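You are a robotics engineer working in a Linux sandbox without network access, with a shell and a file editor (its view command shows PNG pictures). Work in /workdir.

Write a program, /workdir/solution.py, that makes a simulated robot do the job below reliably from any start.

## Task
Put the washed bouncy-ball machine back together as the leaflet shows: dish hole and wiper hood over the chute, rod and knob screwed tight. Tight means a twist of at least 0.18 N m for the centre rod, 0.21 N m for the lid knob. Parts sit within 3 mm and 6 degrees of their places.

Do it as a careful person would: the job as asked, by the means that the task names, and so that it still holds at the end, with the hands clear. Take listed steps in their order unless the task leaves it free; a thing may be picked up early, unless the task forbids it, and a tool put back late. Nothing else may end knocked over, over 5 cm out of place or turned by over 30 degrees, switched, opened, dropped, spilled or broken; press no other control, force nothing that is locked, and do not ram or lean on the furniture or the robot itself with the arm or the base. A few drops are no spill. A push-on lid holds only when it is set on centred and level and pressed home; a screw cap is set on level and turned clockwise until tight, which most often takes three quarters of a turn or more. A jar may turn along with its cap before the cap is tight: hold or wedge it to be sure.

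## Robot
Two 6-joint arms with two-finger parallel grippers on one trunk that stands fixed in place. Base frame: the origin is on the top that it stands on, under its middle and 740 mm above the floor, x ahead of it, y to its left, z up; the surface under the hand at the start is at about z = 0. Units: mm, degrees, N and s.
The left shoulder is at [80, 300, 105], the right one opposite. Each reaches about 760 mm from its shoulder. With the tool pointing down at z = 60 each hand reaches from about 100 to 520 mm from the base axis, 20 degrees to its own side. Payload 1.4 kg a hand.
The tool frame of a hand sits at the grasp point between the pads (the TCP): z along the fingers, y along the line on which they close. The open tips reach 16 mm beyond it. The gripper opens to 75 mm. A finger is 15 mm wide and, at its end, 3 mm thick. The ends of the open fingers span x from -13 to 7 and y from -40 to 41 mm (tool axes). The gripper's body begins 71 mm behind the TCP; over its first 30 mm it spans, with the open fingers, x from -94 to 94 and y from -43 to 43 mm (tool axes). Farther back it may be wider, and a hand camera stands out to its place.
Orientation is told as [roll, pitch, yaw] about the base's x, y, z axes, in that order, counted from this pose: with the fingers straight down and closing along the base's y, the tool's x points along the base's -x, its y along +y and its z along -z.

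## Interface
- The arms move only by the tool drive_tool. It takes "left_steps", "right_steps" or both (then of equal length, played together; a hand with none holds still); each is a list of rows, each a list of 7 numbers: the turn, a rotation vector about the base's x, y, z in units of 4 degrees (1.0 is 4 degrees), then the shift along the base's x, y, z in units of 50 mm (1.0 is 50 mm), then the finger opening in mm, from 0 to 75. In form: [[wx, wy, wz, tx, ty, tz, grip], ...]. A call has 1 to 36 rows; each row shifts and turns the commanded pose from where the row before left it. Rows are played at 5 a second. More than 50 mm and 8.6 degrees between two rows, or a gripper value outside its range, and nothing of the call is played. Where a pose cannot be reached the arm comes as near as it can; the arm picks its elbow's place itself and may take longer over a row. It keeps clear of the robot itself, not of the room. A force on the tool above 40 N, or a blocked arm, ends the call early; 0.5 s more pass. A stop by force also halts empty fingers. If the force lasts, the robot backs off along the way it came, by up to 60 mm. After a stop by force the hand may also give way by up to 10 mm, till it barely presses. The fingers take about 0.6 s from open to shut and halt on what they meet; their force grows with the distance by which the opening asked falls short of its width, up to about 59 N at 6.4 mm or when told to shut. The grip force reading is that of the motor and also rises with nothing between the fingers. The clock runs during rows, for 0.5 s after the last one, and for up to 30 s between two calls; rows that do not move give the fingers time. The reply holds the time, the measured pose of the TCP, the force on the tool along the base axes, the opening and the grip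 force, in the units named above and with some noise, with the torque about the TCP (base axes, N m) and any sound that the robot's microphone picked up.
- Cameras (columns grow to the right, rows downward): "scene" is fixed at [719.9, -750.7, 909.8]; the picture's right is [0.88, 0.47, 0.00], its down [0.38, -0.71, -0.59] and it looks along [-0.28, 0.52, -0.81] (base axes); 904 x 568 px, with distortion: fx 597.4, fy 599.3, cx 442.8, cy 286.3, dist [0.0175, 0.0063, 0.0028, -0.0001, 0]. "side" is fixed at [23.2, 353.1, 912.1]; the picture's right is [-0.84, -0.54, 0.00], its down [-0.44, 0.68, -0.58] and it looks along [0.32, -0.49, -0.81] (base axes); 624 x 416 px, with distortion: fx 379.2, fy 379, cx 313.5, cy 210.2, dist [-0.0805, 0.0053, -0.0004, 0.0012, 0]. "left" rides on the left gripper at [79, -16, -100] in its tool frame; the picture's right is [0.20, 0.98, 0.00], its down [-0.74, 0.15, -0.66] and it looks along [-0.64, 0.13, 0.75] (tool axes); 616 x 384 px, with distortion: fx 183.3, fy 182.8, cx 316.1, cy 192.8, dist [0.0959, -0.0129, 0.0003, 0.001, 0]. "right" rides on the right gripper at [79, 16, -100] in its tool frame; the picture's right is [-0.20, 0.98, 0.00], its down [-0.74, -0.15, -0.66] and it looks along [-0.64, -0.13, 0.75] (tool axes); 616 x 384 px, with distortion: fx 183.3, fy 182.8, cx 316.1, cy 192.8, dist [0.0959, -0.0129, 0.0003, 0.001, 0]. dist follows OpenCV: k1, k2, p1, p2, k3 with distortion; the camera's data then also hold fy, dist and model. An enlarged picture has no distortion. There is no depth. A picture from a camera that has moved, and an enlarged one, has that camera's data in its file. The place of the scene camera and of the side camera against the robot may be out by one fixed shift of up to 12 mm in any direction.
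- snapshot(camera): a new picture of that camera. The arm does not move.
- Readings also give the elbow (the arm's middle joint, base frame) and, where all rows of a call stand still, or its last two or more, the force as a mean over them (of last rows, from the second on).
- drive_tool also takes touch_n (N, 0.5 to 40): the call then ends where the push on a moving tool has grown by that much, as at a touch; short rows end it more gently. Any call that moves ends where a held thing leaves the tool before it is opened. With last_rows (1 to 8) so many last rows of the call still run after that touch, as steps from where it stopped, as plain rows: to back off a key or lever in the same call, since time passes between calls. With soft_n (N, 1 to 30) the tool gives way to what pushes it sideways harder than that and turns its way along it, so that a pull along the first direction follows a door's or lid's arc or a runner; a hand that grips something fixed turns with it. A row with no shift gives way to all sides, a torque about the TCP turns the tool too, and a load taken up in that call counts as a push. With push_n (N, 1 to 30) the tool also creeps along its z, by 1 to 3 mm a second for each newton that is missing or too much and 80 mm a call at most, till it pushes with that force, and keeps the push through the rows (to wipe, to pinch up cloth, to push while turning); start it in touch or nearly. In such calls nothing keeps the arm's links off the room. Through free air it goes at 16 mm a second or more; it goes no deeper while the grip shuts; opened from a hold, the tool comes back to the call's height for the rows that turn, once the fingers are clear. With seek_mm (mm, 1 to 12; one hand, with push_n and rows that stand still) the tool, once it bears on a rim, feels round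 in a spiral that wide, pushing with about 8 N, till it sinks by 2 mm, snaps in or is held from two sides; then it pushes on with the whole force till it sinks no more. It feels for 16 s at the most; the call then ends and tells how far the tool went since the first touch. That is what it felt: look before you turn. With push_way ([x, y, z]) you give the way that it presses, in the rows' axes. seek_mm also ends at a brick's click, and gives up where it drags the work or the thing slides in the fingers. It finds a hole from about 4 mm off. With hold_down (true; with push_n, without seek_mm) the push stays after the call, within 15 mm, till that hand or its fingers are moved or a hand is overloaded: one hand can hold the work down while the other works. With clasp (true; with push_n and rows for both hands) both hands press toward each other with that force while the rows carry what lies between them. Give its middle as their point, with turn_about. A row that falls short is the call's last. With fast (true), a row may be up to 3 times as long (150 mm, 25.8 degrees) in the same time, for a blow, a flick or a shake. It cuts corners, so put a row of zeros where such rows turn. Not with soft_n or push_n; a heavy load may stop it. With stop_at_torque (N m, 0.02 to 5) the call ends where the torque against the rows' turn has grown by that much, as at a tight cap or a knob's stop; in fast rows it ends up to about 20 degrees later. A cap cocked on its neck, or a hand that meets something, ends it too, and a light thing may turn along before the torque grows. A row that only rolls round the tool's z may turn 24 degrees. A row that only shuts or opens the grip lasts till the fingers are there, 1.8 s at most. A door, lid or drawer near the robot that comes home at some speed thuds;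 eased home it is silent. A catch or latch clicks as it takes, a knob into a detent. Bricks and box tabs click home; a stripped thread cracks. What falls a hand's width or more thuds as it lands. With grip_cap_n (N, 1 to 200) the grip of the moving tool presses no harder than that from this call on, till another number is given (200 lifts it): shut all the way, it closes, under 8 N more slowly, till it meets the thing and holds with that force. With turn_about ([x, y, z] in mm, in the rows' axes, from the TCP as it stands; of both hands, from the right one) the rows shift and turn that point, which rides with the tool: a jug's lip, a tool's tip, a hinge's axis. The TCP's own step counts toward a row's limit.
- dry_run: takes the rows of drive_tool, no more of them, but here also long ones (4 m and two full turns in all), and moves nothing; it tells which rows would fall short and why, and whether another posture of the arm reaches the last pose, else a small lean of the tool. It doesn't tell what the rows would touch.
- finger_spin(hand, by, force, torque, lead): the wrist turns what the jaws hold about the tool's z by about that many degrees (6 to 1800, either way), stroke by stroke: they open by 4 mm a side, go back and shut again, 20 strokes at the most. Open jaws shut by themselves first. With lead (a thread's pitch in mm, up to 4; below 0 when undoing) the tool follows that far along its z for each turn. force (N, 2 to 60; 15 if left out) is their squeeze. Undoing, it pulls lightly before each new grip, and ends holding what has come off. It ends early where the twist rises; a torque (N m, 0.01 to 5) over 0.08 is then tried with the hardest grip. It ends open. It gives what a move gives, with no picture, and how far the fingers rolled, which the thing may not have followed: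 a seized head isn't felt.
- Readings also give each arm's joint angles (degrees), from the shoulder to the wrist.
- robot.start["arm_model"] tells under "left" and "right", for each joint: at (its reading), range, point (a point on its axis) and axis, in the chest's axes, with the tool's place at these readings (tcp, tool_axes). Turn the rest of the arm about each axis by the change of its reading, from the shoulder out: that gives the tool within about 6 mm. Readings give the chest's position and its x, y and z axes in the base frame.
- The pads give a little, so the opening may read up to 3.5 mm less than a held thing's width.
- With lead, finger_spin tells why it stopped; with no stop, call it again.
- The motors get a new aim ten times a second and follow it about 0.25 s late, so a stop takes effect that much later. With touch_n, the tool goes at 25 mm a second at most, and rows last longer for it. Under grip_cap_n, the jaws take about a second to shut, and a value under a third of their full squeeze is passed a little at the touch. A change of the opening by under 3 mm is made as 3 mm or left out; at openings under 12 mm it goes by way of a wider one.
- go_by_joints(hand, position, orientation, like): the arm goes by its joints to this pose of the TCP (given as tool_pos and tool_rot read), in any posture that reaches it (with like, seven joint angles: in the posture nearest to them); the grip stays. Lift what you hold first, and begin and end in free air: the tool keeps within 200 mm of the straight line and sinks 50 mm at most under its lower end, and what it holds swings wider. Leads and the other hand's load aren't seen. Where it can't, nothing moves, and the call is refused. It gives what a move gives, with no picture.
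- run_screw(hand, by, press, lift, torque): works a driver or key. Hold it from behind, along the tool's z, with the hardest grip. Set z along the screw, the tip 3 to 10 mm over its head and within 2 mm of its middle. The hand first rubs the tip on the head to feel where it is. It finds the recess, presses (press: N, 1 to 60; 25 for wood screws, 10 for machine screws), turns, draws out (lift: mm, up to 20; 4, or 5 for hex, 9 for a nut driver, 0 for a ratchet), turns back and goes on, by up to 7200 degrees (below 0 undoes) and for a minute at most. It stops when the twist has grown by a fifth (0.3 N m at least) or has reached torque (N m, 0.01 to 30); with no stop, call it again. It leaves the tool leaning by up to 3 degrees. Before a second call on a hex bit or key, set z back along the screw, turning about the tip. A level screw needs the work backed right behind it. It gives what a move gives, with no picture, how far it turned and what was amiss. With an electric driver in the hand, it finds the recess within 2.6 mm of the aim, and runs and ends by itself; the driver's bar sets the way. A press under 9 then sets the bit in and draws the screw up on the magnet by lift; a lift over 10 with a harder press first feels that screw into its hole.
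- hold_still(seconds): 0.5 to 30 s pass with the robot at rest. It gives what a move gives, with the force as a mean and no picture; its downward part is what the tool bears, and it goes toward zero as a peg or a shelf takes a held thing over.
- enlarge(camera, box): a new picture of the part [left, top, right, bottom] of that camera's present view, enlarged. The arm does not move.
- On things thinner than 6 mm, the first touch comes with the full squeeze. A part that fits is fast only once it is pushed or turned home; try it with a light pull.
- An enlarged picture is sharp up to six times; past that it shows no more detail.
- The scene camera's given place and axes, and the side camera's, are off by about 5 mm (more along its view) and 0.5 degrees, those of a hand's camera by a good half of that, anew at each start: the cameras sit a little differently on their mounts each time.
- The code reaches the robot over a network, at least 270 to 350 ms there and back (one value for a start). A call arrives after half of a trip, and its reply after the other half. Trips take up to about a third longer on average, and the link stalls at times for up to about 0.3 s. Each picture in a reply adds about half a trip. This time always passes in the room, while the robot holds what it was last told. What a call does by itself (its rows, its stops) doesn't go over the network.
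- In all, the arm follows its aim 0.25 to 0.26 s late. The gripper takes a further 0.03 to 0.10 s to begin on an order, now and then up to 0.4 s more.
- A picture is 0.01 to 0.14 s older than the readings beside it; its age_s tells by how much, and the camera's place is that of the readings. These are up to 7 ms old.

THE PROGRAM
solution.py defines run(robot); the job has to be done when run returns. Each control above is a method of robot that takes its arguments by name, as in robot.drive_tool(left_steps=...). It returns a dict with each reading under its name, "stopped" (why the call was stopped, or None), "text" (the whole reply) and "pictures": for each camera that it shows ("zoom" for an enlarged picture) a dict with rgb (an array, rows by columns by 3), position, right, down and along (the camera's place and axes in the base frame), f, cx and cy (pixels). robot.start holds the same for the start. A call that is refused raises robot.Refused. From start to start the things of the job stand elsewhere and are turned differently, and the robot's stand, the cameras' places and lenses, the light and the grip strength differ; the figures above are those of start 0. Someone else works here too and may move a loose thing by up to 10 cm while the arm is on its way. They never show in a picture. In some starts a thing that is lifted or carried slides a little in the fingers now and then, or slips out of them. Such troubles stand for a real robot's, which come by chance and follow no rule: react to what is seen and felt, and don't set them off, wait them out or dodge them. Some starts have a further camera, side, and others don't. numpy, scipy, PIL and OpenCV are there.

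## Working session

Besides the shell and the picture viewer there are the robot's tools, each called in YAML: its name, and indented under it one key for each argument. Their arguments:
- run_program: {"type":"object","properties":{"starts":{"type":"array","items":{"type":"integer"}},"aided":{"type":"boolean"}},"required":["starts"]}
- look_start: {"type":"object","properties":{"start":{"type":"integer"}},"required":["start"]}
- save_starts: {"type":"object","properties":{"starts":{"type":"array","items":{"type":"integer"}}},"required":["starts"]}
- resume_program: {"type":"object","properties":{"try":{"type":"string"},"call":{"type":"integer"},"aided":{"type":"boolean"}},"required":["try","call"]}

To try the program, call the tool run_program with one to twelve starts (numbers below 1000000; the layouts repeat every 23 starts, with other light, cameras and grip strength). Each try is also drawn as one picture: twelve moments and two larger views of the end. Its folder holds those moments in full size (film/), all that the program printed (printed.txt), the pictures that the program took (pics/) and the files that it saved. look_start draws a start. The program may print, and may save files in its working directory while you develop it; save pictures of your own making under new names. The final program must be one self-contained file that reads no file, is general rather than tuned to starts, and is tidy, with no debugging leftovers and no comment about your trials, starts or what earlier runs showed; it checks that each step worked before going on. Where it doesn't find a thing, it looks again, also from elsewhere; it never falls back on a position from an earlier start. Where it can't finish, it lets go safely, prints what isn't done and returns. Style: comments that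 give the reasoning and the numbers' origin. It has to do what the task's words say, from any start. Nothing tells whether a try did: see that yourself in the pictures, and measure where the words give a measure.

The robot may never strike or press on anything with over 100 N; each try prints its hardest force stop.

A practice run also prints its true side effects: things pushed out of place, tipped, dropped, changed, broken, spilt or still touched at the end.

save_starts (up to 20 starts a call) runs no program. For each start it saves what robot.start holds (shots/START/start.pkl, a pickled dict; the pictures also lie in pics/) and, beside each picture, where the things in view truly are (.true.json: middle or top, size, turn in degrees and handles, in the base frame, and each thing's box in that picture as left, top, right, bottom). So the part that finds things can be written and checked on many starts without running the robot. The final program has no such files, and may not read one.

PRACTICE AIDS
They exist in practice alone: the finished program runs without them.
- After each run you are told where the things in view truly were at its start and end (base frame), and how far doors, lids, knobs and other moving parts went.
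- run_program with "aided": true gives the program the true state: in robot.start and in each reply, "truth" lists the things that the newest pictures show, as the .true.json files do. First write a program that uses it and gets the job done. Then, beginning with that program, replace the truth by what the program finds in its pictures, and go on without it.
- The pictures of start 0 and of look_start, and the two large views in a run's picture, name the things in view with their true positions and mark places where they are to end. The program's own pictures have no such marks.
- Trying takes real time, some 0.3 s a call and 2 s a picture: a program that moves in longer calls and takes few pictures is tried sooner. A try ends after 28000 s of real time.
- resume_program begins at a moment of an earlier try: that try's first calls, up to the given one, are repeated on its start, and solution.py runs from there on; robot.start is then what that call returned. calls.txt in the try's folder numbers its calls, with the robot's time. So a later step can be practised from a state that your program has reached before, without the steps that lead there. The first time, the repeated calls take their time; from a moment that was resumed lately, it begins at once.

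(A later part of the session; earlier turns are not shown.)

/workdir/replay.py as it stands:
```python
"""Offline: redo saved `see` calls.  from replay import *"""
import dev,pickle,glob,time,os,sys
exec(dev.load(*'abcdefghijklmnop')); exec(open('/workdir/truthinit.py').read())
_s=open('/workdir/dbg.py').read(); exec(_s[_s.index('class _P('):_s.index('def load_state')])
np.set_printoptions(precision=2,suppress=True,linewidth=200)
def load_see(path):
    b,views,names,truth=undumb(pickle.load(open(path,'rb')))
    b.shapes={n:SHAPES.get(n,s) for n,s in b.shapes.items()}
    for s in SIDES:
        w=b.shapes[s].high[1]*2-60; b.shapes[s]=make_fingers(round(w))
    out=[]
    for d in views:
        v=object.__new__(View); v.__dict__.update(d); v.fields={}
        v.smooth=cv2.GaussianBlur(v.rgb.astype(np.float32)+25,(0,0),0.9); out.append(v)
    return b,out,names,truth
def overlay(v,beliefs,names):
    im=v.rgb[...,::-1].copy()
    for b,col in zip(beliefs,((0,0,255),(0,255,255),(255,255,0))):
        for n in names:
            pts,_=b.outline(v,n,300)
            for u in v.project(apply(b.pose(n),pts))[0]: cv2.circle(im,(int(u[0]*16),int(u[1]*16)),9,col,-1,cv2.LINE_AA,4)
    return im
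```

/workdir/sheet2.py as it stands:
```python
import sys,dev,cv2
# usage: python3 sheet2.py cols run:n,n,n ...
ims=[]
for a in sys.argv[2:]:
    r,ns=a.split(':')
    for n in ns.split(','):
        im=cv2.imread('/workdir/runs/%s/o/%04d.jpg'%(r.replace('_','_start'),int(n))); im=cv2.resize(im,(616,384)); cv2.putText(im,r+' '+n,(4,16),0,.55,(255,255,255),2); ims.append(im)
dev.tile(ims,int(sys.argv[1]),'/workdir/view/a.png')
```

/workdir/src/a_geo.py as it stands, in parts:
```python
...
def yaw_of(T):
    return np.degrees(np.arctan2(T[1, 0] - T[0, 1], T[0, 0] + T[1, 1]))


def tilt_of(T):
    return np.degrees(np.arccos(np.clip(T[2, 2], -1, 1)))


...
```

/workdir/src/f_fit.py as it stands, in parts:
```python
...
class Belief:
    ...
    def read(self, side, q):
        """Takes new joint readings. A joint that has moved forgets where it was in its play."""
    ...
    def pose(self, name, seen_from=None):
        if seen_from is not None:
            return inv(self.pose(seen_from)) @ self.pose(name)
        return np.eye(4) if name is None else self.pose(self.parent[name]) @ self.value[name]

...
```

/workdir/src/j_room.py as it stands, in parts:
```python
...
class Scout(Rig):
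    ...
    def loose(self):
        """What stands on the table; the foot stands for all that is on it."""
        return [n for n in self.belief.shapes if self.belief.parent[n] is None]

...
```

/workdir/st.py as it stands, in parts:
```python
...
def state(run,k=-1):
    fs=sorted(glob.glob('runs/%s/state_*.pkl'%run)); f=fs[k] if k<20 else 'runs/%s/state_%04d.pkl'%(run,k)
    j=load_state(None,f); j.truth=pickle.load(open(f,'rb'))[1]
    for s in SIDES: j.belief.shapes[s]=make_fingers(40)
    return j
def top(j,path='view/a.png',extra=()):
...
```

```bash
cd /workdir; cat st.py; grep -n -A45 "== LEG #233" runs/027_start128/log.txt | cut -c1-200 | tail -30; echo; grep -n -A70 "== LEG #75" runs/027_start135/log.txt | cut -c1-220 | tail -48
```

```text
exec(open('replay.py').read()); exec(_s[_s.index('def load_state'):_s.index('LAGS = []')])
_p=open('pt.py').read(); exec(_p[_p.index('def desc'):_p.index('def show')])
np.set_printoptions(precision=1,suppress=True,linewidth=200)
def state(run,k=-1):
    fs=sorted(glob.glob('runs/%s/state_*.pkl'%run)); f=fs[k] if k<20 else 'runs/%s/state_%04d.pkl'%(run,k)
    j=load_state(None,f); j.truth=pickle.load(open(f,'rb'))[1]
    for s in SIDES: j.belief.shapes[s]=make_fingers(40)
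    return j
def top(j,path='view/a.png',extra=()):
    im=np.full((900,1500,3),255,np.uint8); px=lambda X:np.int32(np.c_[750-X[:,1],750-X[:,0]])
    def draw(sh,T,col,lab=''):
        X=apply(T,sh.corners); cv2.polylines(im,[cv2.convexHull(px(X))],True,col,1)
        if lab: cv2.putText(im,lab,tuple(px(T[None,:3,3])[0]),0,.4,col)
    for n,(sh,T,p) in {**FIXTURES,**j.things()}.items(): draw(sh,T,(0,0,0),n[:4])
    F=j.belief.pose('foot'); cv2.line(im,*map(tuple,px(apply(F,np.array([[0,0,0],[0,-85,0.]])))),(0,0,255),2)
    draw(j.table if hasattr(j.table,'corners') else Shape([j.table]),np.eye(4),(0,160,0))
    for T in extra: draw(SHAPES['foot'],T,(255,120,0))
    cv2.imwrite(path,im); return im
289-  #245 t654 driv l n13  [584.2, 450.4, 306.0] F [-1.1, -0.5, -6.0] M [0.17, 0.02, -0.01] w 3.3  
290-  #246 t660 driv l n23  [232.7, 351.7, 280.6] F [1.2, 0.4, -2.0] M [0.17, 0.02, 0.04] w 3.3  
291- see #247 scene 0.6s foot 0.59/403 ; cup 0.87/319; chut!! 0.23/323 
292- see #248 left 0.2s  
293-  #249 t666 driv l n20  [342.3, 393.6, 267.5] F [-1.7, 0.0, -4.1] M [0.18, 0.0, -0.02] w 3.3  
294- see #250 left 0.4s body 0.92/214  
295-  #251 t669 driv l n4  [344.0, 396.5, 272.2] F [1.2, 0.7, -1.9] M [0.18, 0.0, 0.0] w 3.3  
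296-  #252 t675 driv l n29  [340.7, 394.8, 145.4] F [0.4, 0.6, -3.0] M [0.14, -0.01, -0.01] w 3.3  
297- see #253 left 0.3s body 0.80/215  
298-  #254 t679 driv l n10  [340.9, 394.8, 144.6] F [0.8, 0.5, -2.6] M [0.2, 0.02, 0.02] w 3.3  
299- see #255 left 0.3s body 0.84/84  
300-  #256 t683 driv l n10  [342.5, 394.0, 145.6] F [0.6, 1.3, -2.2] M [0.18, 0.04, -0.01] w 3.3  
301- see #257 left 0.3s body 0.76/206  
302-  #258 t685 driv l n3  [341.9, 394.1, 140.6] F [-0.6, 0.1, -1.9] M [0.18, 0.03, -0.02] w 3.3  
303-  #259 t686 driv l n3  [341.9, 394.3, 135.9] F [0.3, 1.3, -3.0] M [0.15, 0.02, -0.02] w 3.3  
304-  #260 t688 driv l n3  [341.9, 394.1, 131.1] F [0.4, 0.2, -2.8] M [0.19, 0.05, 0.0] w 3.3  
305-  #261 t689 driv l n3  [342.3, 393.8, 127.1] F [-0.7, 0.2, -0.1] M [0.13, 0.11, -0.03] w 3.3  
306-  #262 t690 driv l n3  [341.7, 394.4, 123.6] F [0.6, 0.0, -2.2] M [0.16, 0.07, 0.0] w 3.3  
307- see #263 left 0.5s body 0.85/82 ; foot 0.67/48 
308-  #264 t693 driv l n3  [343.9, 395.1, 119.0] F [2.3, 1.2, -2.4] M [0.14, 0.02, 0.03] w 3.3  
309-  #265 t694 driv l n3  [344.3, 395.1, 116.1] F [0.2, 0.7, -2.4] M [0.15, 0.06, 0.04] w 3.3  
310-  #266 t696 driv l n3  [344.6, 394.7, 113.0] F [1.6, -0.1, -1.2] M [0.1, 0.13, -0.04] w 3.3  
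311-  #267 t697 driv l n3  [345.3, 394.3, 110.6] F [0.1, 0.4, -1.2] M [0.15, 0.13, -0.13] w 3.3  
312-  #268 t699 driv l n3  [345.0, 394.8, 107.2] F [-2.3, -1.4, -2.7] M [0.11, 0.15, -0.12] w 3.3  
313->> sway #268 body   
314-  #269 t705 driv l n28  [345.1, 395.0, 106.1] F [-0.7, -0.7, -1.7] M [-0.03, 0.09, -0.16] w 3.3  
315- see #270 left 0.4s body 0.93/84 ; foot 0.79/40 
316-   body 
317->> release #270 body
318-  #271 t708 driv l n4  [345.1, 394.8, 106.0] F [1.2, 0.2, 0.1] M [-0.08, 0.15, -0.18] w 3.3  

63-  #92 t219 driv l n11  [218.7, -110.4, 90.1] F [0.2, -1.0, 1.1] M [0.0, -0.04, 0.02] w 55.1  
64- see #93 left 0.8s cup 0.83/415 ; foot 0.63/477 
65-  #94 t222 driv l n4  [222.9, -111.2, 82.1] F [-0.7, 2.3, -0.6] M [-0.03, -0.06, 0.01] w 55.1  
66-  #95 t224 driv l n10  [223.2, -110.9, 66.6] F [-0.9, -0.3, 0.3] M [0.06, -0.02, 0.01] w 55.1  
67- see #96 left 0.6s cup 0.81/416 ; foot 0.62/305 
68-  #97 t228 driv l n10  [221.4, -110.7, 64.4] F [0.1, -0.8, 0.8] M [0.03, 0.01, -0.04] w 55.1  
69- see #98 left 0.5s cup 0.81/414 ; foot 0.61/295 
70-  #99 t232 driv l n11  [219.8, -111.5, 65.8] F [0.2, -1.0, 0.4] M [-0.01, 0.04, -0.01] w 55.1  
71- see #100 left 0.9s cup 0.87/297 ; foot 0.60/300 
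72-  #101 t236 driv l n10  [222.6, -112.5, 69.9] F [-0.1, 0.1, 0.8] M [0.02, -0.02, 0.01] w 55.1  
73- see #102 left 0.6s cup 0.82/415 ; foot 0.65/306 
74-  #103 t240 driv l n9  [225.3, -111.4, 65.5] F [-0.5, -0.2, 0.5] M [0.03, -0.01, 0.02] w 55.1  
75- see #104 left 0.5s cup 0.80/417 ; foot 0.65/297 
76-  #105 t243 driv l n3  [224.6, -111.3, 62.1] F [1.0, 0.2, 1.9] M [0.05, 0.0, -0.03] w 55.1  
77-  #106 t244 driv l n3  [225.3, -111.8, 61.9] F [-0.5, -1.1, 2.3] M [0.15, 0.06, -0.04] w 55.1  
78-  #107 t246 driv l n3  [226.6, -112.4, 61.5] F [-0.2, -1.8, 3.3] M [0.2, 0.07, 0.02] w 55.1  
79->> sway #107 cup   
80-  #108 t252 driv l n28  [226.4, -112.0, 61.4] F [0.8, -2.2, 2.8] M [0.1, 0.0, 0.02] w 55.1  
81-  #109 t255 driv l n10  [224.8, -111.0, 68.6] F [0.1, -1.2, -0.2] M [0.05, 0.05, -0.02] w 55.1  
82- see #110 left 0.7s cup 0.81/416 ; foot 0.63/309 
83-  #111 t259 driv l n9  [224.8, -111.9, 65.0] F [0.2, -3.4, 0.9] M [0.07, -0.05, 0.02] w 55.1  
84- see #112 left 0.6s cup 0.81/417 ; foot 0.64/280 
85-  #113 t263 driv l n11  [223.9, -112.0, 65.6] F [0.2, 0.1, 0.7] M [0.06, 0.01, -0.01] w 55.1  
86- see #114 left 0.5s cup 0.81/418 ; foot 0.65/295 
87-  #115 t265 driv l n3  [223.5, -111.5, 61.8] F [0.2, -1.9, 0.2] M [0.0, -0.05, 0.03] w 55.1  
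88-  #116 t266 driv l n3  [222.8, -112.4, 60.2] F [0.0, -2.2, 2.2] M [0.05, -0.07, -0.05] w 55.1  
89-  #117 t268 driv l n3  [222.0, -111.9, 55.2] F [-0.4, 0.4, 0.2] M [-0.01, 0.02, -0.01] w 55.1  
90-  #118 t269 driv l n3  [222.4, -112.4, 54.0] F [-0.7, -0.2, 3.6] M [0.05, 0.13, 0.01] w 55.1  
91->> sway #118 cup   
92-  #119 t276 driv l n28  [221.6, -112.3, 53.4] F [-0.9, -0.6, 4.7] M [0.03, 0.09, -0.03] w 55.1  
93- see #120 left 0.5s cup 0.78/285 ; foot 0.56/250 
94-   cup 
95->> release #120 cup
96-  #121 t278 driv l n4  [222.3, -112.6, 54.0] F [0.0, 0.8, 1.8] M [-0.02, 0.05, 0.0] w 55.1  
97-  #122 t280 driv l n3  [222.3, -112.5, 53.7] F [-0.5, -0.6, 0.6] M [0.04, -0.04, -0.01] w 63.2  
98-  #123 t283 driv l n10  [221.8, -109.9, 86.2] F [-0.3, -0.4, -0.3] M [-0.03, 0.0, 0.01] w 63.2  
99-  #124 t286 driv l n8  [223.1, -108.9, 211.1] F [-0.8, -3.9, 1.6] M [0.05, -0.04, -0.01] w 63.2  
100- see #125 left 0.2s foot 0.77/291  
101- see #126 scene 0.3s foot 0.70/303  
102- see #127 side 0.5s foot 0.72/317 ; cup!! 0.37/48 
103-!! TROUBLE in release: Trouble("the cup didn't stay in its place")
104->> recover #127 cup
105->> fell_in #127 left cup
106-<< fell_in True
107- see #131 left 0.1s foot 0.76/271  
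108-== state 0131 at call 131
109->> next_leg #131
110-<< next_leg <<run_path>.Leg object at 0x7f4986361d10>
```

```bash
cd /workdir; sed -n 110,135p runs/027_start135/log.txt | cut -c1-200; python3 sheet2.py 3 027_135:120,125,126,127,131,135
```

```text
<< next_leg <<run_path>.Leg object at 0x7f4986361d10>
== LEG #131 cup right g 5 lean 10 low 17 w 56 cost 0.8 [ 144. -144.   90.] 1s
  #132 t300 driv l n36  [183.4, 470.3, 396.0] F [0.9, -0.4, 1.0] M [0.0, -0.01, 0.0] w 63.2  
  #133 t301 driv l n3  [179.8, 470.8, 396.4] F [0.8, 0.2, 0.5] M [0.0, -0.01, 0.01] w 63.2  
>> pick #133 cup
>> approach #133 right  cup
  #134 t310 driv r n36  [276.3, -157.0, 222.0] F [0.5, 1.0, 2.1] M [0.02, 0.09, -0.01] w 75.1  
  #135 t313 driv r n11  [241.6, -114.2, 200.1] F [0.9, -0.4, -0.5] M [0.02, 0.01, -0.01] w 75.1  
 see #136 right 0.5s cup!! 0.25/447  
>> find #136 right cup
 see #137 right 2.0s body 0.66/677 ; dish 0.71/431; foot 0.77/582; mech 0.75/430; chut 0.71/282; whee 0.88/306; knob 0.75/84; jar 0.62/514 
>> seek #136-138 right cup 5s score 0.75 [ 242. -112.   22.] yaw 82 tilt 91 truth {}
!! TROUBLE in approach: Moved('cup')
== state 0138 at call 138
>> next_leg #138
!! TROUBLE in next_leg: Stuck('no grasp can stand the cup up')
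>> clear_off #138
  #139 t330 driv r n36  [215.6, -454.4, 372.3] F [3.0, 2.1, 4.3] M [0.02, 0.07, -0.11] w 75.1  
  #140 t333 driv r n11  [179.7, -470.6, 394.2] F [1.8, 0.0, 0.8] M [0.03, 0.02, -0.01] w 75.1  [ WARN:0@0.023] global loadsave.cpp:275 findDecoder imread_('/workdir/runs/027_start135/o/0135.jpg'): can't open/read file: check file path/integrity
Traceback (most recent call last):
  File "/workdir/sheet2.py", line 7, in <module>
    im=cv2.imread('/workdir/runs/%s/o/%04d.jpg'%(r.replace('_','_start'),int(n))); im=cv2.resize(im,(616,384)); cv2.putText(im,r+' '+n,(4,16),0,.55,(255,255,255),2); ims.append(im)
                                                                                      ~~~~~~~~~~^^^^^^^^^^^^^^
cv2.error: OpenCV(4.12.0) /io/opencv/modules/imgproc/src/resize.cpp:4208: error: (-215:Assertion failed) !ssize.empty() in function 'resize'
```

View /workdir/view/a.png

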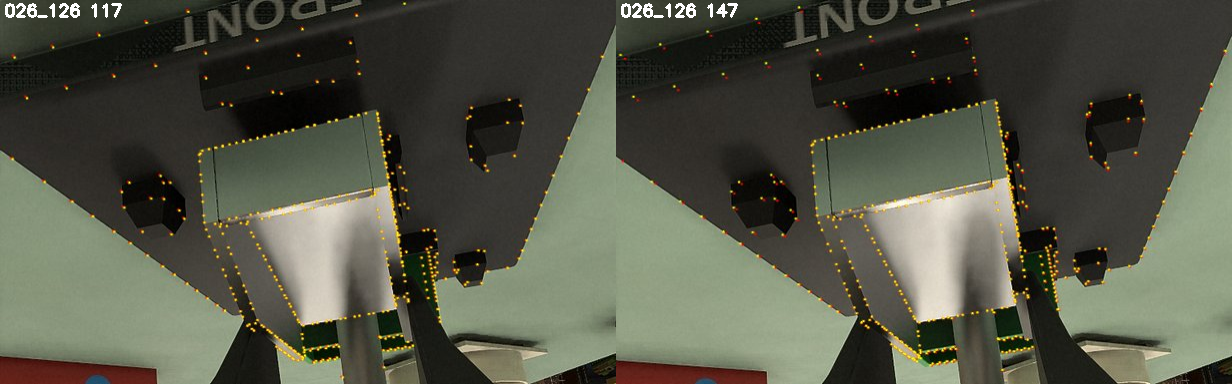

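```bash
cd /workdir; python3 sheet2.py 3 027_135:120,125,126,127,131,136; ls runs/027_start135/pics | tail -20
```

```text
156_zoom.json
156_zoom.png
157_zoom.json
157_zoom.png
158_zoom.json
158_zoom.png
159_zoom.json
159_zoom.png
160_zoom.json
160_zoom.png
161_zoom.json
161_zoom.png
162_zoom.json
162_zoom.png
168_zoom.json
168_zoom.png
169_zoom.json
169_zoom.png
170_zoom.json
170_zoom.png
```

View /workdir/view/a.png

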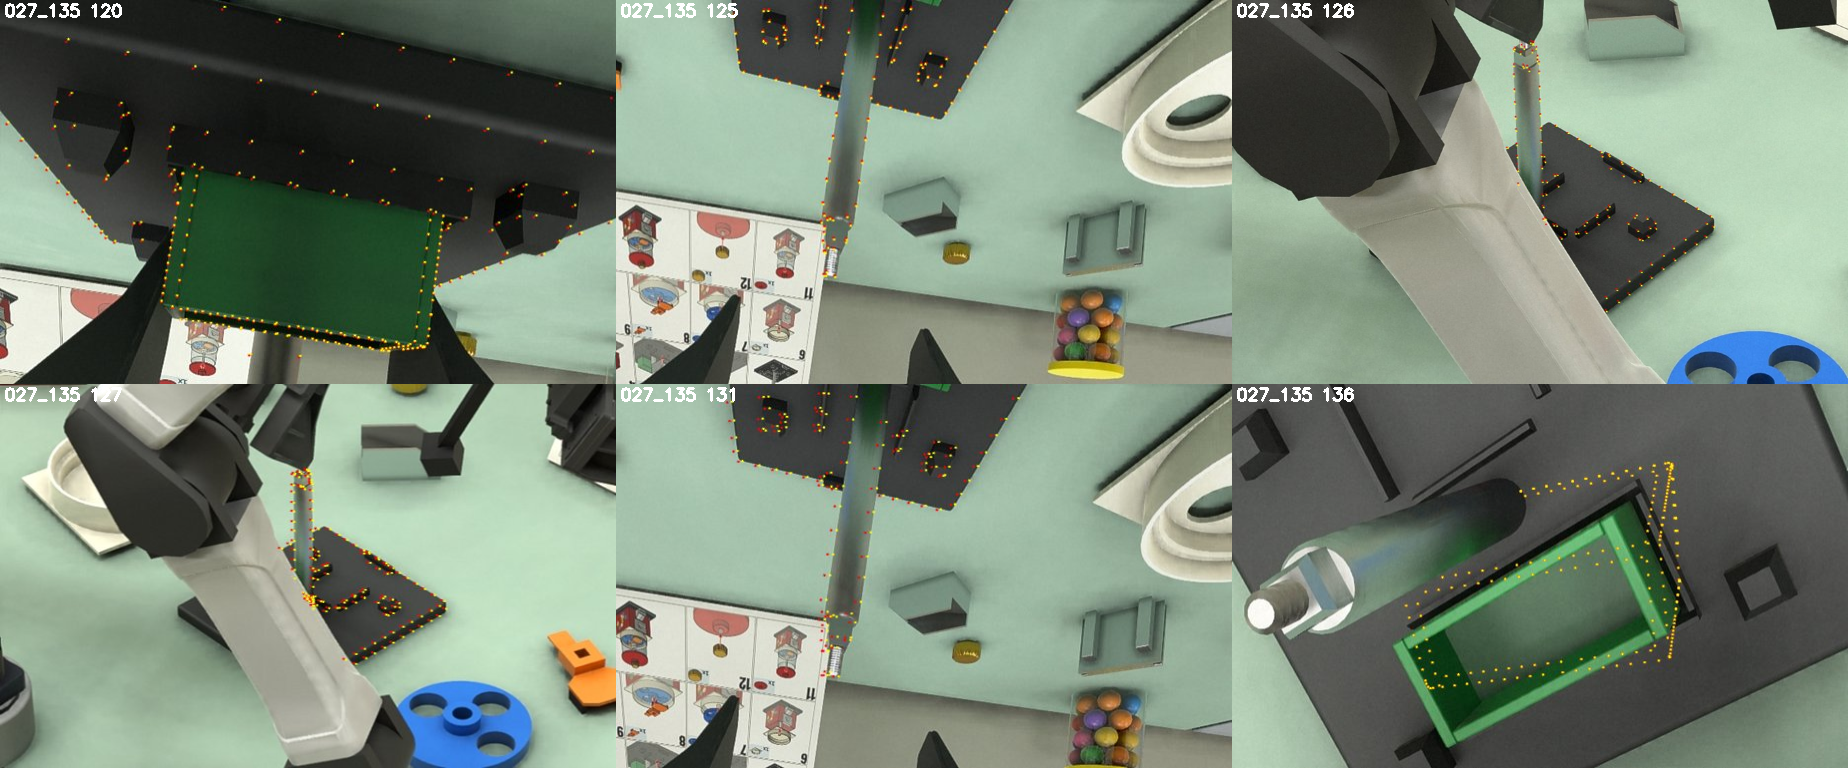

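```bash
cd /workdir; grep -E "mech|== LEG|== SURV" runs/027_start128/log.txt | cut -c1-260 | head -30; cat > /tmp/t.py <<'E'
exec(open('st.py').read())
j=state('027_start128',-1); top(j)
for n in j.loose(): print(n,j.belief.pose(n)[:3,3],round(yaw_of(j.belief.pose(n))),round(tilt_of(j.belief.pose(n))))
E
python3 - < /tmp/t.py
```

```text
>> spot #6-27 scene 16s missing ['leaf', 'body', 'lid', 'wipe', 'knob', 'mech'] | found whee ; jar ; foot ; dish ; cup ; glob ; chut ; rod 
>> spot #27-37 side 8s missing ['body', 'wipe', 'knob', 'mech'] | found leaf ; lid 
>> spot #38-42 left 3s missing ['body', 'wipe', 'knob', 'mech'] | found 
>> spot #42-48 scene 6s missing ['body', 'wipe', 'knob', 'mech'] | found 
>> spot #48-50 side 5s missing ['body', 'wipe', 'knob'] | found mech 
 see #54 right 5.6s foot 0.38/719 ; rod 0.22/253; whee 0.26/638; chut 0.37/391; cup 0.20/567; lid 0.23/160; dish 0.44/185; mech!! 0.31/177; glob 0.33/118; jar 0.27/279; leaf 0.15/296 
== SURVEY whee ; jar ; foot ; dish ; cup ; glob ; chut ; rod ; leaf ; lid ; mech ; body ; wipe ; knob 
== LEG #65 foot left g 343 lean 20 low 105 w 14 cost 1.6 [276. 372. 180.] 39s
== LEG #80 foot left g 94 lean 20 low 105 w 14 cost 1.7 [324. 360.   0.] 29s
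== LEG #105 cup left g 33 lean -10 low 24 w 56 cost 1.2 seat 23s
== LEG #140 chute left g 53 lean 36 low 21 w 38 cost 1.4 seat 0s
== LEG #187 body left g 11 lean 10 low 76 w 3.4 cost 7.7 [180. 444.   0.] 1s
== LEG #198 body left g 16 lean 52 low 76 w 3.4 cost 6.9 [540. 420. -30.] 0s
== LEG #233 body left g 42 lean 44 low 76 w 3.4 cost 1.3 seat 0s
!! TROUBLE in next_leg: Stuck('no grasp reaches both the mechanism and its seat')
wheel [192.6  83.    0.5] -174 0
jar [595.  652.7  -0.1] 12 0
dish [ 66.1 575.4  -0. ] -54 0
globe [ 342.1 -134.9   -0.3] 7 0
rod [422.6  87.2  -0.1] 0 0
leaflet [583.   11.7   0.8] -88 0
lid [140.3 -92.5  -0.2] -17 0
mechanism [-33.6  18.2   0. ] -29 0
wiper [316.  208.2  -0.1] -118 0
knob [287.3 105.5  -0.3] -7 0
foot [330.2 355.6  -0.1] -2 0
```

View /workdir/runs/027_start128/film.png

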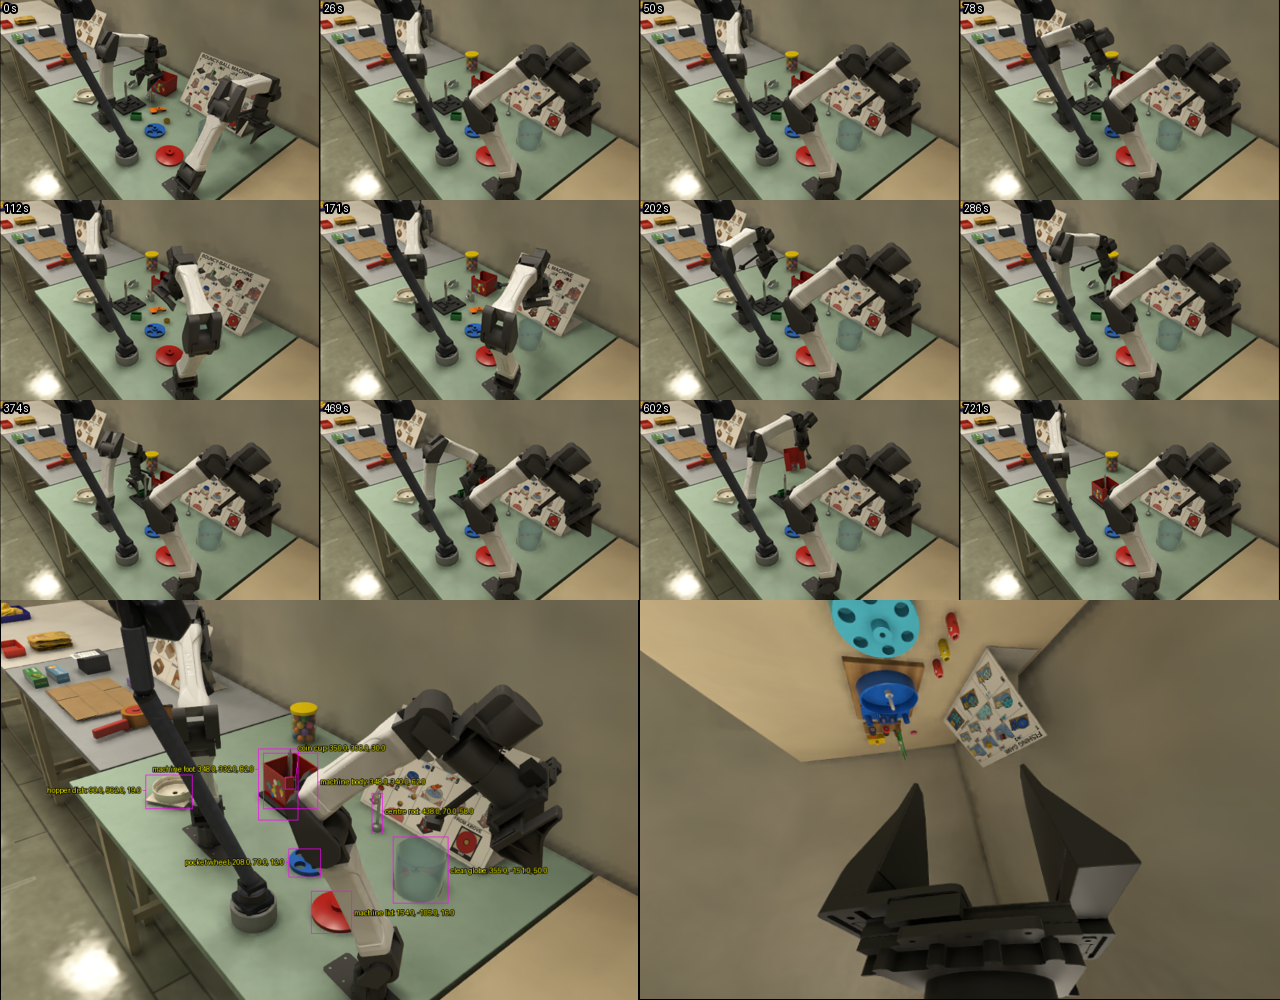

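```bash
cd /workdir; cat src/e_view.py src/g_room.py | head -300
```

```text
# ---------------------------------------------------------------- pictures

class View:
    """An enlarged (so undistorted) picture; told is the camera's pose as the robot reports it."""

    def __init__(self, camera, picture):
        self.camera, self.rgb = camera, picture["rgb"]
        self.f, self.centre = picture["f"], np.array([picture["cx"], picture["cy"]], float)
        axes = np.c_[picture["right"], picture["down"], picture["along"]]
        self.told = pose(Rotation.from_matrix(axes).as_matrix(), picture["position"])
        self.T = self.told
        self.size = np.array(self.rgb.shape[1::-1])
        self.arms, self.fields = np.zeros((0, 4)), {}
        # Edges are measured against the brightness round them; the 25 keeps grain in the dark from counting.
        self.smooth = cv2.GaussianBlur(self.rgb.astype(np.float32) + 25, (0, 0), 0.9)

    def project(self, X):
        x = (np.asarray(X, float) - self.T[:3, 3]) @ self.T[:3, :3]
        depth = np.maximum(x[..., 2], 1.0)
        return x[..., :2] / depth[..., None] * self.f + self.centre, depth

    def ray(self, uv):
        uv = (np.asarray(uv, float) - self.centre) / self.f
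        return np.concatenate([uv, np.ones_like(uv[..., :1])], -1) @ self.T[:3, :3].T

    def on_level(self, uv, z):
        d = self.ray(uv)
        return self.T[:3, 3] + d * ((z - self.T[2, 3]) / np.minimum(d[..., 2:], -1e-3))

    def rates(self, X, normal, about):
        """How many pixels points move along their normals with a twist about a point."""
        uv, depth = self.project(X)
        g = np.c_[normal * self.f, -(normal * (uv - self.centre)).sum(1)] / depth[:, None] @ self.T[:3, :3].T
        return np.c_[np.radians(np.cross(X - about, g)), g]

    def shows(self, uv, border=3):
        return ((uv > border) & (uv < self.size - 1 - border)).all(-1)

    def outline(self, shape, T, others=(), most=600):
        """Visible edge samples of a shape: their points in its frame and their normals in the picture."""
        back = inv(T)
        eye = apply(back, self.T[:3, 3])
        pts, tan = shape.edges(eye)
        if len(pts) > 2 * most:
            pick = np.linspace(0, len(pts) - 1, 2 * most).astype(int)
            pts, tan = pts[pick], tan[pick]
        uv, depth = self.project(apply(T, pts))
        along = self.project(apply(T, pts + tan))[0] - uv
        # Edges seen nearly end on have no clear direction.
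        keep = self.shows(uv) & (depth > 20) & (np.linalg.norm(along, axis=1) * depth > 0.3 * self.f)
        if not shape.clear:
            keep[keep] = ~hidden(pts[keep], eye, shape.tris)
        keep[keep] = ~behind_balls(apply(T, pts[keep]), self.T[:3, 3], self.arms)
        for tris in others:
            keep[keep] = ~hidden(apply(T, pts[keep]), self.T[:3, 3], tris)
        return pts[keep], unit(along[keep])[:, ::-1] * [1, -1]

    def edges_across(self, uv, normal, reach, count=4):
        """The strongest edges on a line across each sample: their offsets (px) and strengths (0 to 1)."""
        s = np.arange(-reach - 2, reach + 3, dtype=np.float32)
        line = (uv[:, None] + s[:, None] * normal[:, None]).astype(np.float32)
        side = (normal[:, None, ::-1] * [1, -1]).astype(np.float32)
        level = sum(cv2.remap(self.smooth, line + k * side, None, cv2.INTER_LINEAR, borderMode=cv2.BORDER_REPLICATE)
                    for k in (-4, -2, 0, 2, 4)) / 5
        d = (level[:, 2:] - level[:, :-2]) / 2
        # Grain and soft shadows are mostly grey, so a change of hue counts double.
        grey = d.mean(-1, keepdims=True)
        g = np.sqrt(grey[..., 0] ** 2 + 4 * ((d - grey) ** 2).mean(-1))
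        a, b, c = g[:, :-2], g[:, 1:-1], g[:, 2:]
        peak = np.where((b > a) & (b >= c), b, 0) / level[:, 2:-2].mean(-1)
        offset = s[2:-2] + 0.5 * (a - c) / np.minimum(a - 2 * b + c, -1e-6)
        best = np.argsort(-peak, axis=1)[:, :count]
        peak = np.take_along_axis(peak, best, 1) ** 3
        return np.where(peak > 0, np.take_along_axis(offset, best, 1), 0), peak / (peak + FAINT ** 3)

    def directions(self, shrink):
        """Edge directions as unit vectors of the doubled angle, in a picture shrunk that many times."""
        if shrink not in self.fields:
            small = np.log(cv2.resize(self.smooth, None, fx=1 / shrink, fy=1 / shrink, interpolation=cv2.INTER_AREA))
            small = 2 * small - small.mean(-1, keepdims=True)
            gx, gy = (cv2.Scharr(small, cv2.CV_32F, i, 1 - i, scale=1 / 32) for i in (1, 0))
            J = np.dstack([(gx * gx - gy * gy).mean(-1), 2 * (gx * gy).mean(-1)])
            power = (gx * gx + gy * gy).mean(-1)
            # Measured against the neighbourhood, a strong edge is no wider than a faint one.
            self.fields[shrink] = J / (0.5 * power + cv2.GaussianBlur(power, (0, 0), 1.5) + (1.3 * FAINT) ** 2)[..., None]
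        return self.fields[shrink]

    def agreement(self, X, normal, blur):
        """How well sets of points (..., n, 3) lie on edges with these normals, give or take blur pixels."""
        shrink = int(np.clip(blur / 2, 1, 4))
        blur = max(blur / shrink, 0.7)
        field = cv2.GaussianBlur(self.directions(shrink), (0, 0), blur) * np.hypot(1, blur)
        uv = ((self.project(X)[0] + 0.5) / shrink - 0.5).astype(np.float32)
        doubled = np.stack([normal[..., 0] ** 2 - normal[..., 1] ** 2, 2 * normal[..., 0] * normal[..., 1]], -1)
        return np.maximum((cv2.remap(field, uv, None, cv2.INTER_LINEAR) * doubled).sum(-1), -0.1).mean(-1)


FAINT = 0.012  # change of log brightness per pixel at which an edge counts half


# ---------------------------------------------------------------- keeping clear
# The robot is taken as balls (x, y, z, radius), sized from enlarged pictures of it.

def ball_row(a, b, radius, count):
    return np.c_[np.linspace(a, b, count), np.full(count, float(radius))]


def finger_balls():
    """One finger, its gripping face at y = 0. Rows: z, x of the slanted back edge, thickness."""
    rows = ((14, -6, 3.5), (10.5, -9.5, 4), (7, -13, 4.5), (3, -17, 5), (-2, -22, 6), (-7, -27, 7), (-13, -33, 9),
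            (-20, -41, 11), (-29, -51, 15), (-40, -64, 20), (-54, -94, 23))
    return np.vstack([ball_row((7.5 - t / 2, t / 2, z), (back + t / 2, t / 2, z), 0.55 * t,
                               int((7.5 - back - t) / (0.85 * t)) + 2) for z, back, t in rows])


FINGER = finger_balls()
LINK_BALLS = {
    1: ball_row((0, 0, 0), (0, 0, 264), 43, 9),
    2: np.vstack([ball_row((-10, 0, 10), (-50, 0, 50), 50, 2), ball_row((-60, 0, 90), (-60, 0, 245), 38, 5)]),
    3: np.array([[-35.0, 0, 30, 38], [-65, 0, 74, 44]]),
    4: ball_row((0, 0, -5), (0, 0, 20), 35, 2),
}
CAMERA_Y = {"left": -17.0, "right": 17.0}


@functools.lru_cache(500)
def hand_balls(side, width):
    palm = [ball_row((-80, y, -74), (-2, y, -74), 14, 6) for y in (-30, -10, 10, 30)] + [ball_row((-3, -30, -90), (-3, 30, -90), 14, 4)]
    y = CAMERA_Y[side]
    bulk = np.vstack(palm + [ball_row((-44, 0, -98), (-44, 0, -130), 31, 3), [[-82, 0, -95, 19]],
                             ball_row((-8, 0.3 * y, -120), (70, y, -113), 6.5, 10), [[86, y, -109, 16]]])
    # Only the fingers are known to the millimetre.
    return np.vstack([(FINGER + [0, width / 2, 0, 0]) * [1, s, 1, 1] for s in (1, -1)] + [bulk + [0, 0, 0, 2]])


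def cover(shape, gap=14.0):
    """Small balls all over a shape's surface."""
    if not hasattr(shape, "balls"):
        grid = np.stack(np.meshgrid(*[np.linspace(a, b, int((b - a) / 4) + 2)
                                      for a, b in zip(shape.low, shape.high)]), -1).reshape(-1, 3)
        pts = np.vstack([shape.pts, grid[np.abs(shape.distance(grid)) < 2]])
        pts = pts[np.unique(np.floor(pts / gap), axis=0, return_index=True)[1]]
        shape.balls = np.c_[pts, np.full(len(pts), 3.0)]
    return shape.balls


def carried(T, balls):
    """Balls moved by poses (..., 4, 4)."""
    centres = balls[:, :3] @ np.swapaxes(T[..., :3, :3], -1, -2) + T[..., None, :3, 3]
    return np.concatenate([centres, np.broadcast_to(balls[:, 3:], centres.shape[:-1] + (1,))], -1)


def gap_to(shape, T, balls, enough=40.0):
    """Least distance from each set of balls (..., n, 4) to a shape; exact only below enough."""
    rows = balls.reshape(-1, 4).T
    X = T[:3, :3].T @ (rows[:3] - T[:3, 3:])
    d = np.maximum(X - shape.high[:, None], shape.low[:, None] - X).max(0) - rows[3]
    near = np.flatnonzero(d < enough)
    if len(near):
        d[near] = shape.distance(X[:, near].T) - rows[3, near]
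    return d.reshape(balls.shape[:-1]).min(-1)


def gap_between(a, b):
    d = np.sqrt(sum((a[..., :, None, k] - b[..., None, :, k]) ** 2 for k in range(3)))
    return (d - a[..., :, None, 3] - b[..., None, :, 3]).min((-1, -2))


@functools.lru_cache(None)
def wide_hand(side):
    """The hand as the robot's own check against itself takes it, mapped out with dry runs."""
    return np.array([[80, CAMERA_Y[side], -120, 20], [-53, 0, -97, 78]]
                    + [b for s in (1, -1) for b in ([-3, 41 * s, -11, 16], [-10, 32 * s, -68, 36])], float)


def arm_balls(side, frames):
    return np.concatenate([carried(frames[k], b) for k, b in {**LINK_BALLS, 6: wide_hand(side)}.items()], -2)


@functools.lru_cache(None)
def pillar(radius, top):
    return Shape([Lathe([(0, 0), (radius, 0), (radius, top), (0, top)])])


PILLAR = 48  # mm of radius
# The camera mast stands on the base's origin and leans back; each arm stands on a short pillar and a plate.
FIXTURES = {"mast": (Shape(pillar(PILLAR, 110).solids + [box(-400, 25, -28, 28, 0, 900)]), np.eye(4), 5),
            **{side + " base": (Shape(pillar(PILLAR, 140).solids + [box(-36, 36, -100, 100, 0, 65)]), flat(*BASE[side][:2]), 3)
               for side in SIDES}}
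TRUNK = np.vstack([ball_row((-21, 0, 0), (-21, 0, 600), 15, 20)] + [ball_row(b * [1, 1, 0], b + 4 * UP, 57, 4) for b in BASE.values()])


class Space:
    """Where one arm may be, given the things in the room, its grip and what it carries."""

    def __init__(self, linkage, things, width, other=None, load=None):
        """things: {name: (shape, pose, extra distance)}; other: the other arm's balls; load: (shape, pose in hand)."""
        self.linkage, self.side, self.frames, self.things = linkage, linkage.side, linkage.frames, {**FIXTURES, **things}
        self.hand, self.other, self.load = hand_balls(self.side, width), other, load
        corners = [(apply(T, shape.corners), pad) for shape, T, pad in self.things.values()]
        self.boxes = np.array([(X.min(0) - pad, X.max(0) + pad) for X, pad in corners])
        if load is not None:
            self.hand = np.vstack([self.hand, carried(load[1], cover(load[0]))])

    def gap(self, q, enough=40.0):
        """Least distance to anything, for joint angles (..., 6)."""
        q = np.atleast_2d(q)
        frames = self.frames(q)
        hand = carried(frames[6], self.hand)
        links = {k: carried(frames[k], b) for k, b in LINK_BALLS.items()}
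        wrist = np.concatenate([hand, links[3], links[4]], -2)
        whole = np.concatenate([wrist, links[1], links[2]], -2)
        # With the wrist right over the first joint, the arm would whip round.
        d = np.minimum((wrist[..., 2] - wrist[..., 3]).min(-1), ((frames[4] - frames[0])[:, :3, 3] * frames[0][:, :3, 0]).sum(-1) - 45)
        # Only the balls that come near a thing's box at all are measured against it.
        low, high = (whole[..., :3] - whole[..., 3:]).min(0).T, (whole[..., :3] + whole[..., 3:]).max(0).T
        near = ((low < self.boxes[:, 1, :, None] + enough) & (high > self.boxes[:, 0, :, None] - enough)).all(1)
        for (name, (shape, T, pad)), balls in zip(self.things.items(), near):
            if name == self.side + " base" or name.endswith(" zone"):
                balls[wrist.shape[1]:] = False
            if balls.any():
                d = np.minimum(d, gap_to(shape, T, whole[:, balls], enough + pad) - pad)
        wide = carried(frames[6], wide_hand(self.side))
        d = np.minimum(d, np.minimum(gap_between(wide, links[1]), gap_between(wide, TRUNK)) - 3)
        if self.other is not None:
            outer = np.concatenate([hand[:, 2 * len(FINGER)::2], arm_balls(self.side, frames)], -2)
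            d = np.minimum(d, gap_between(outer, self.other) - 5)
        return d

    def free_line(self, a, b, margin):
        """Is the straight way in joint angles free? margin(q) is the distance to be kept at q."""
        sweep = np.abs(b - a) @ [9, 9, 7, 4.5, 3.5, 2.5]  # mm that a degree of each joint moves the hand, at most
        q = np.linspace(a, b, int(sweep / 14) + 2)
        for part in (q[2::5], q):
            if len(part) and (self.gap(part) < margin(part)).any():
                return False
            if self.load is not None and ((self.frames(part)[6] @ self.load[1])[:, 2, 2] < self.upright).any():
                return False
        return True

    def level_way(self, start, end):
        """Joint angles that carry the load quite level from over one place on the table to over another, or None."""
        a, b = start[:2, 3], end[:2, 3]
        yaw, turn = yaw_of(start), wrap(yaw_of(end) - yaw_of(start))
        for z, turn, straight in itertools.product((LIFT, 70, 100, 130), (turn, turn - np.copysign(360, turn)), (0, 0.4, 0.8)):
            corners = np.array([(*a, LIFT, yaw), (*a, z, yaw), (*a + straight * (b - a), z, yaw),
                                (*b, z, yaw + turn), (*b, LIFT, yaw + turn)])
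            way = np.array([flat(*c + t * (d - c)) for c, d in zip(corners, corners[1:]) for t in ease(int(norm(d - c) / 4) + 2)])
            q, room = self.linkage.joints(way @ inv(self.load[1]))
            if room.min() > 2 and np.abs(np.diff(q, axis=0)).max() < 15:
                # Near either end the way may be as tight as that end is.
                gap = self.gap(q, 10)
                ends = [gap[k] - 1.5 + 0.1 * np.linalg.norm(way[:, :2, 3] - way[k, :2, 3], axis=1) for k in (0, -1)]
                if (gap > np.minimum(6, np.min(ends, 0))).all():
                    return q
        return None

    def route(self, a, b, rng, keep=25.0):
        """Joint angles of the corners of a free way from a to b, or None."""
        ends = np.array([a, b])
        end_gap, end_at = self.gap(ends), self.frames(ends)[6][:, :3, 3]
        if self.load is not None:
            self.upright = min(0.8, (self.frames(ends)[6] @ self.load[1])[:, 2, 2].min() - 0.05)

        def margin(q):
            # Near either end the way may be as tight as that end is.
            far = np.linalg.norm(self.frames(q)[6][:, None, :3, 3] - end_at, axis=-1)
            return np.minimum(keep, (np.minimum(0.8 * end_gap, end_gap - 1) + 0.12 * far).min(-1))

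        if self.free_line(a, b, margin):
            return [a, b]
        # Two trees of free lines, grown from the ends toward samples round the straight way, till they meet.
        length = lambda d: np.abs(d) @ [1, 1, 0.8, 0.5, 0.4, 0.25]
        low, high = JOINT_RANGE[self.side]
        trees = [[[a]], [[b]]]
        for wide in np.repeat([12, 25, 45], 2):
            via = a + rng.uniform(-0.1, 1.1, (150, 1)) * (b - a) + rng.normal(size=(150, 6)) * wide * [0.7, 1, 1, 1, 0.8, 0.8]
            via = np.clip(via, low + [4, 50, 35, 4, 4, 4], high - 4)
            via = via[self.gap(via) > keep + 5]
            for v in sorted(via, key=lambda v: length(v - a) + length(v - b))[:25]:
                ways = []
                for tree in trees:
                    tries = sorted(tree[1:], key=lambda way: length(way[-1] - v))[:1]
                    way = next((way for way in tree[:1] + tries if self.free_line(way[-1], v, margin)), None)
                    if way is not None:
                        tree.append(way + [v])
                        ways.append(way)
                if len(ways) == 2:
                    return ways[0] + [v] + ways[1][::-1]
        return None
```

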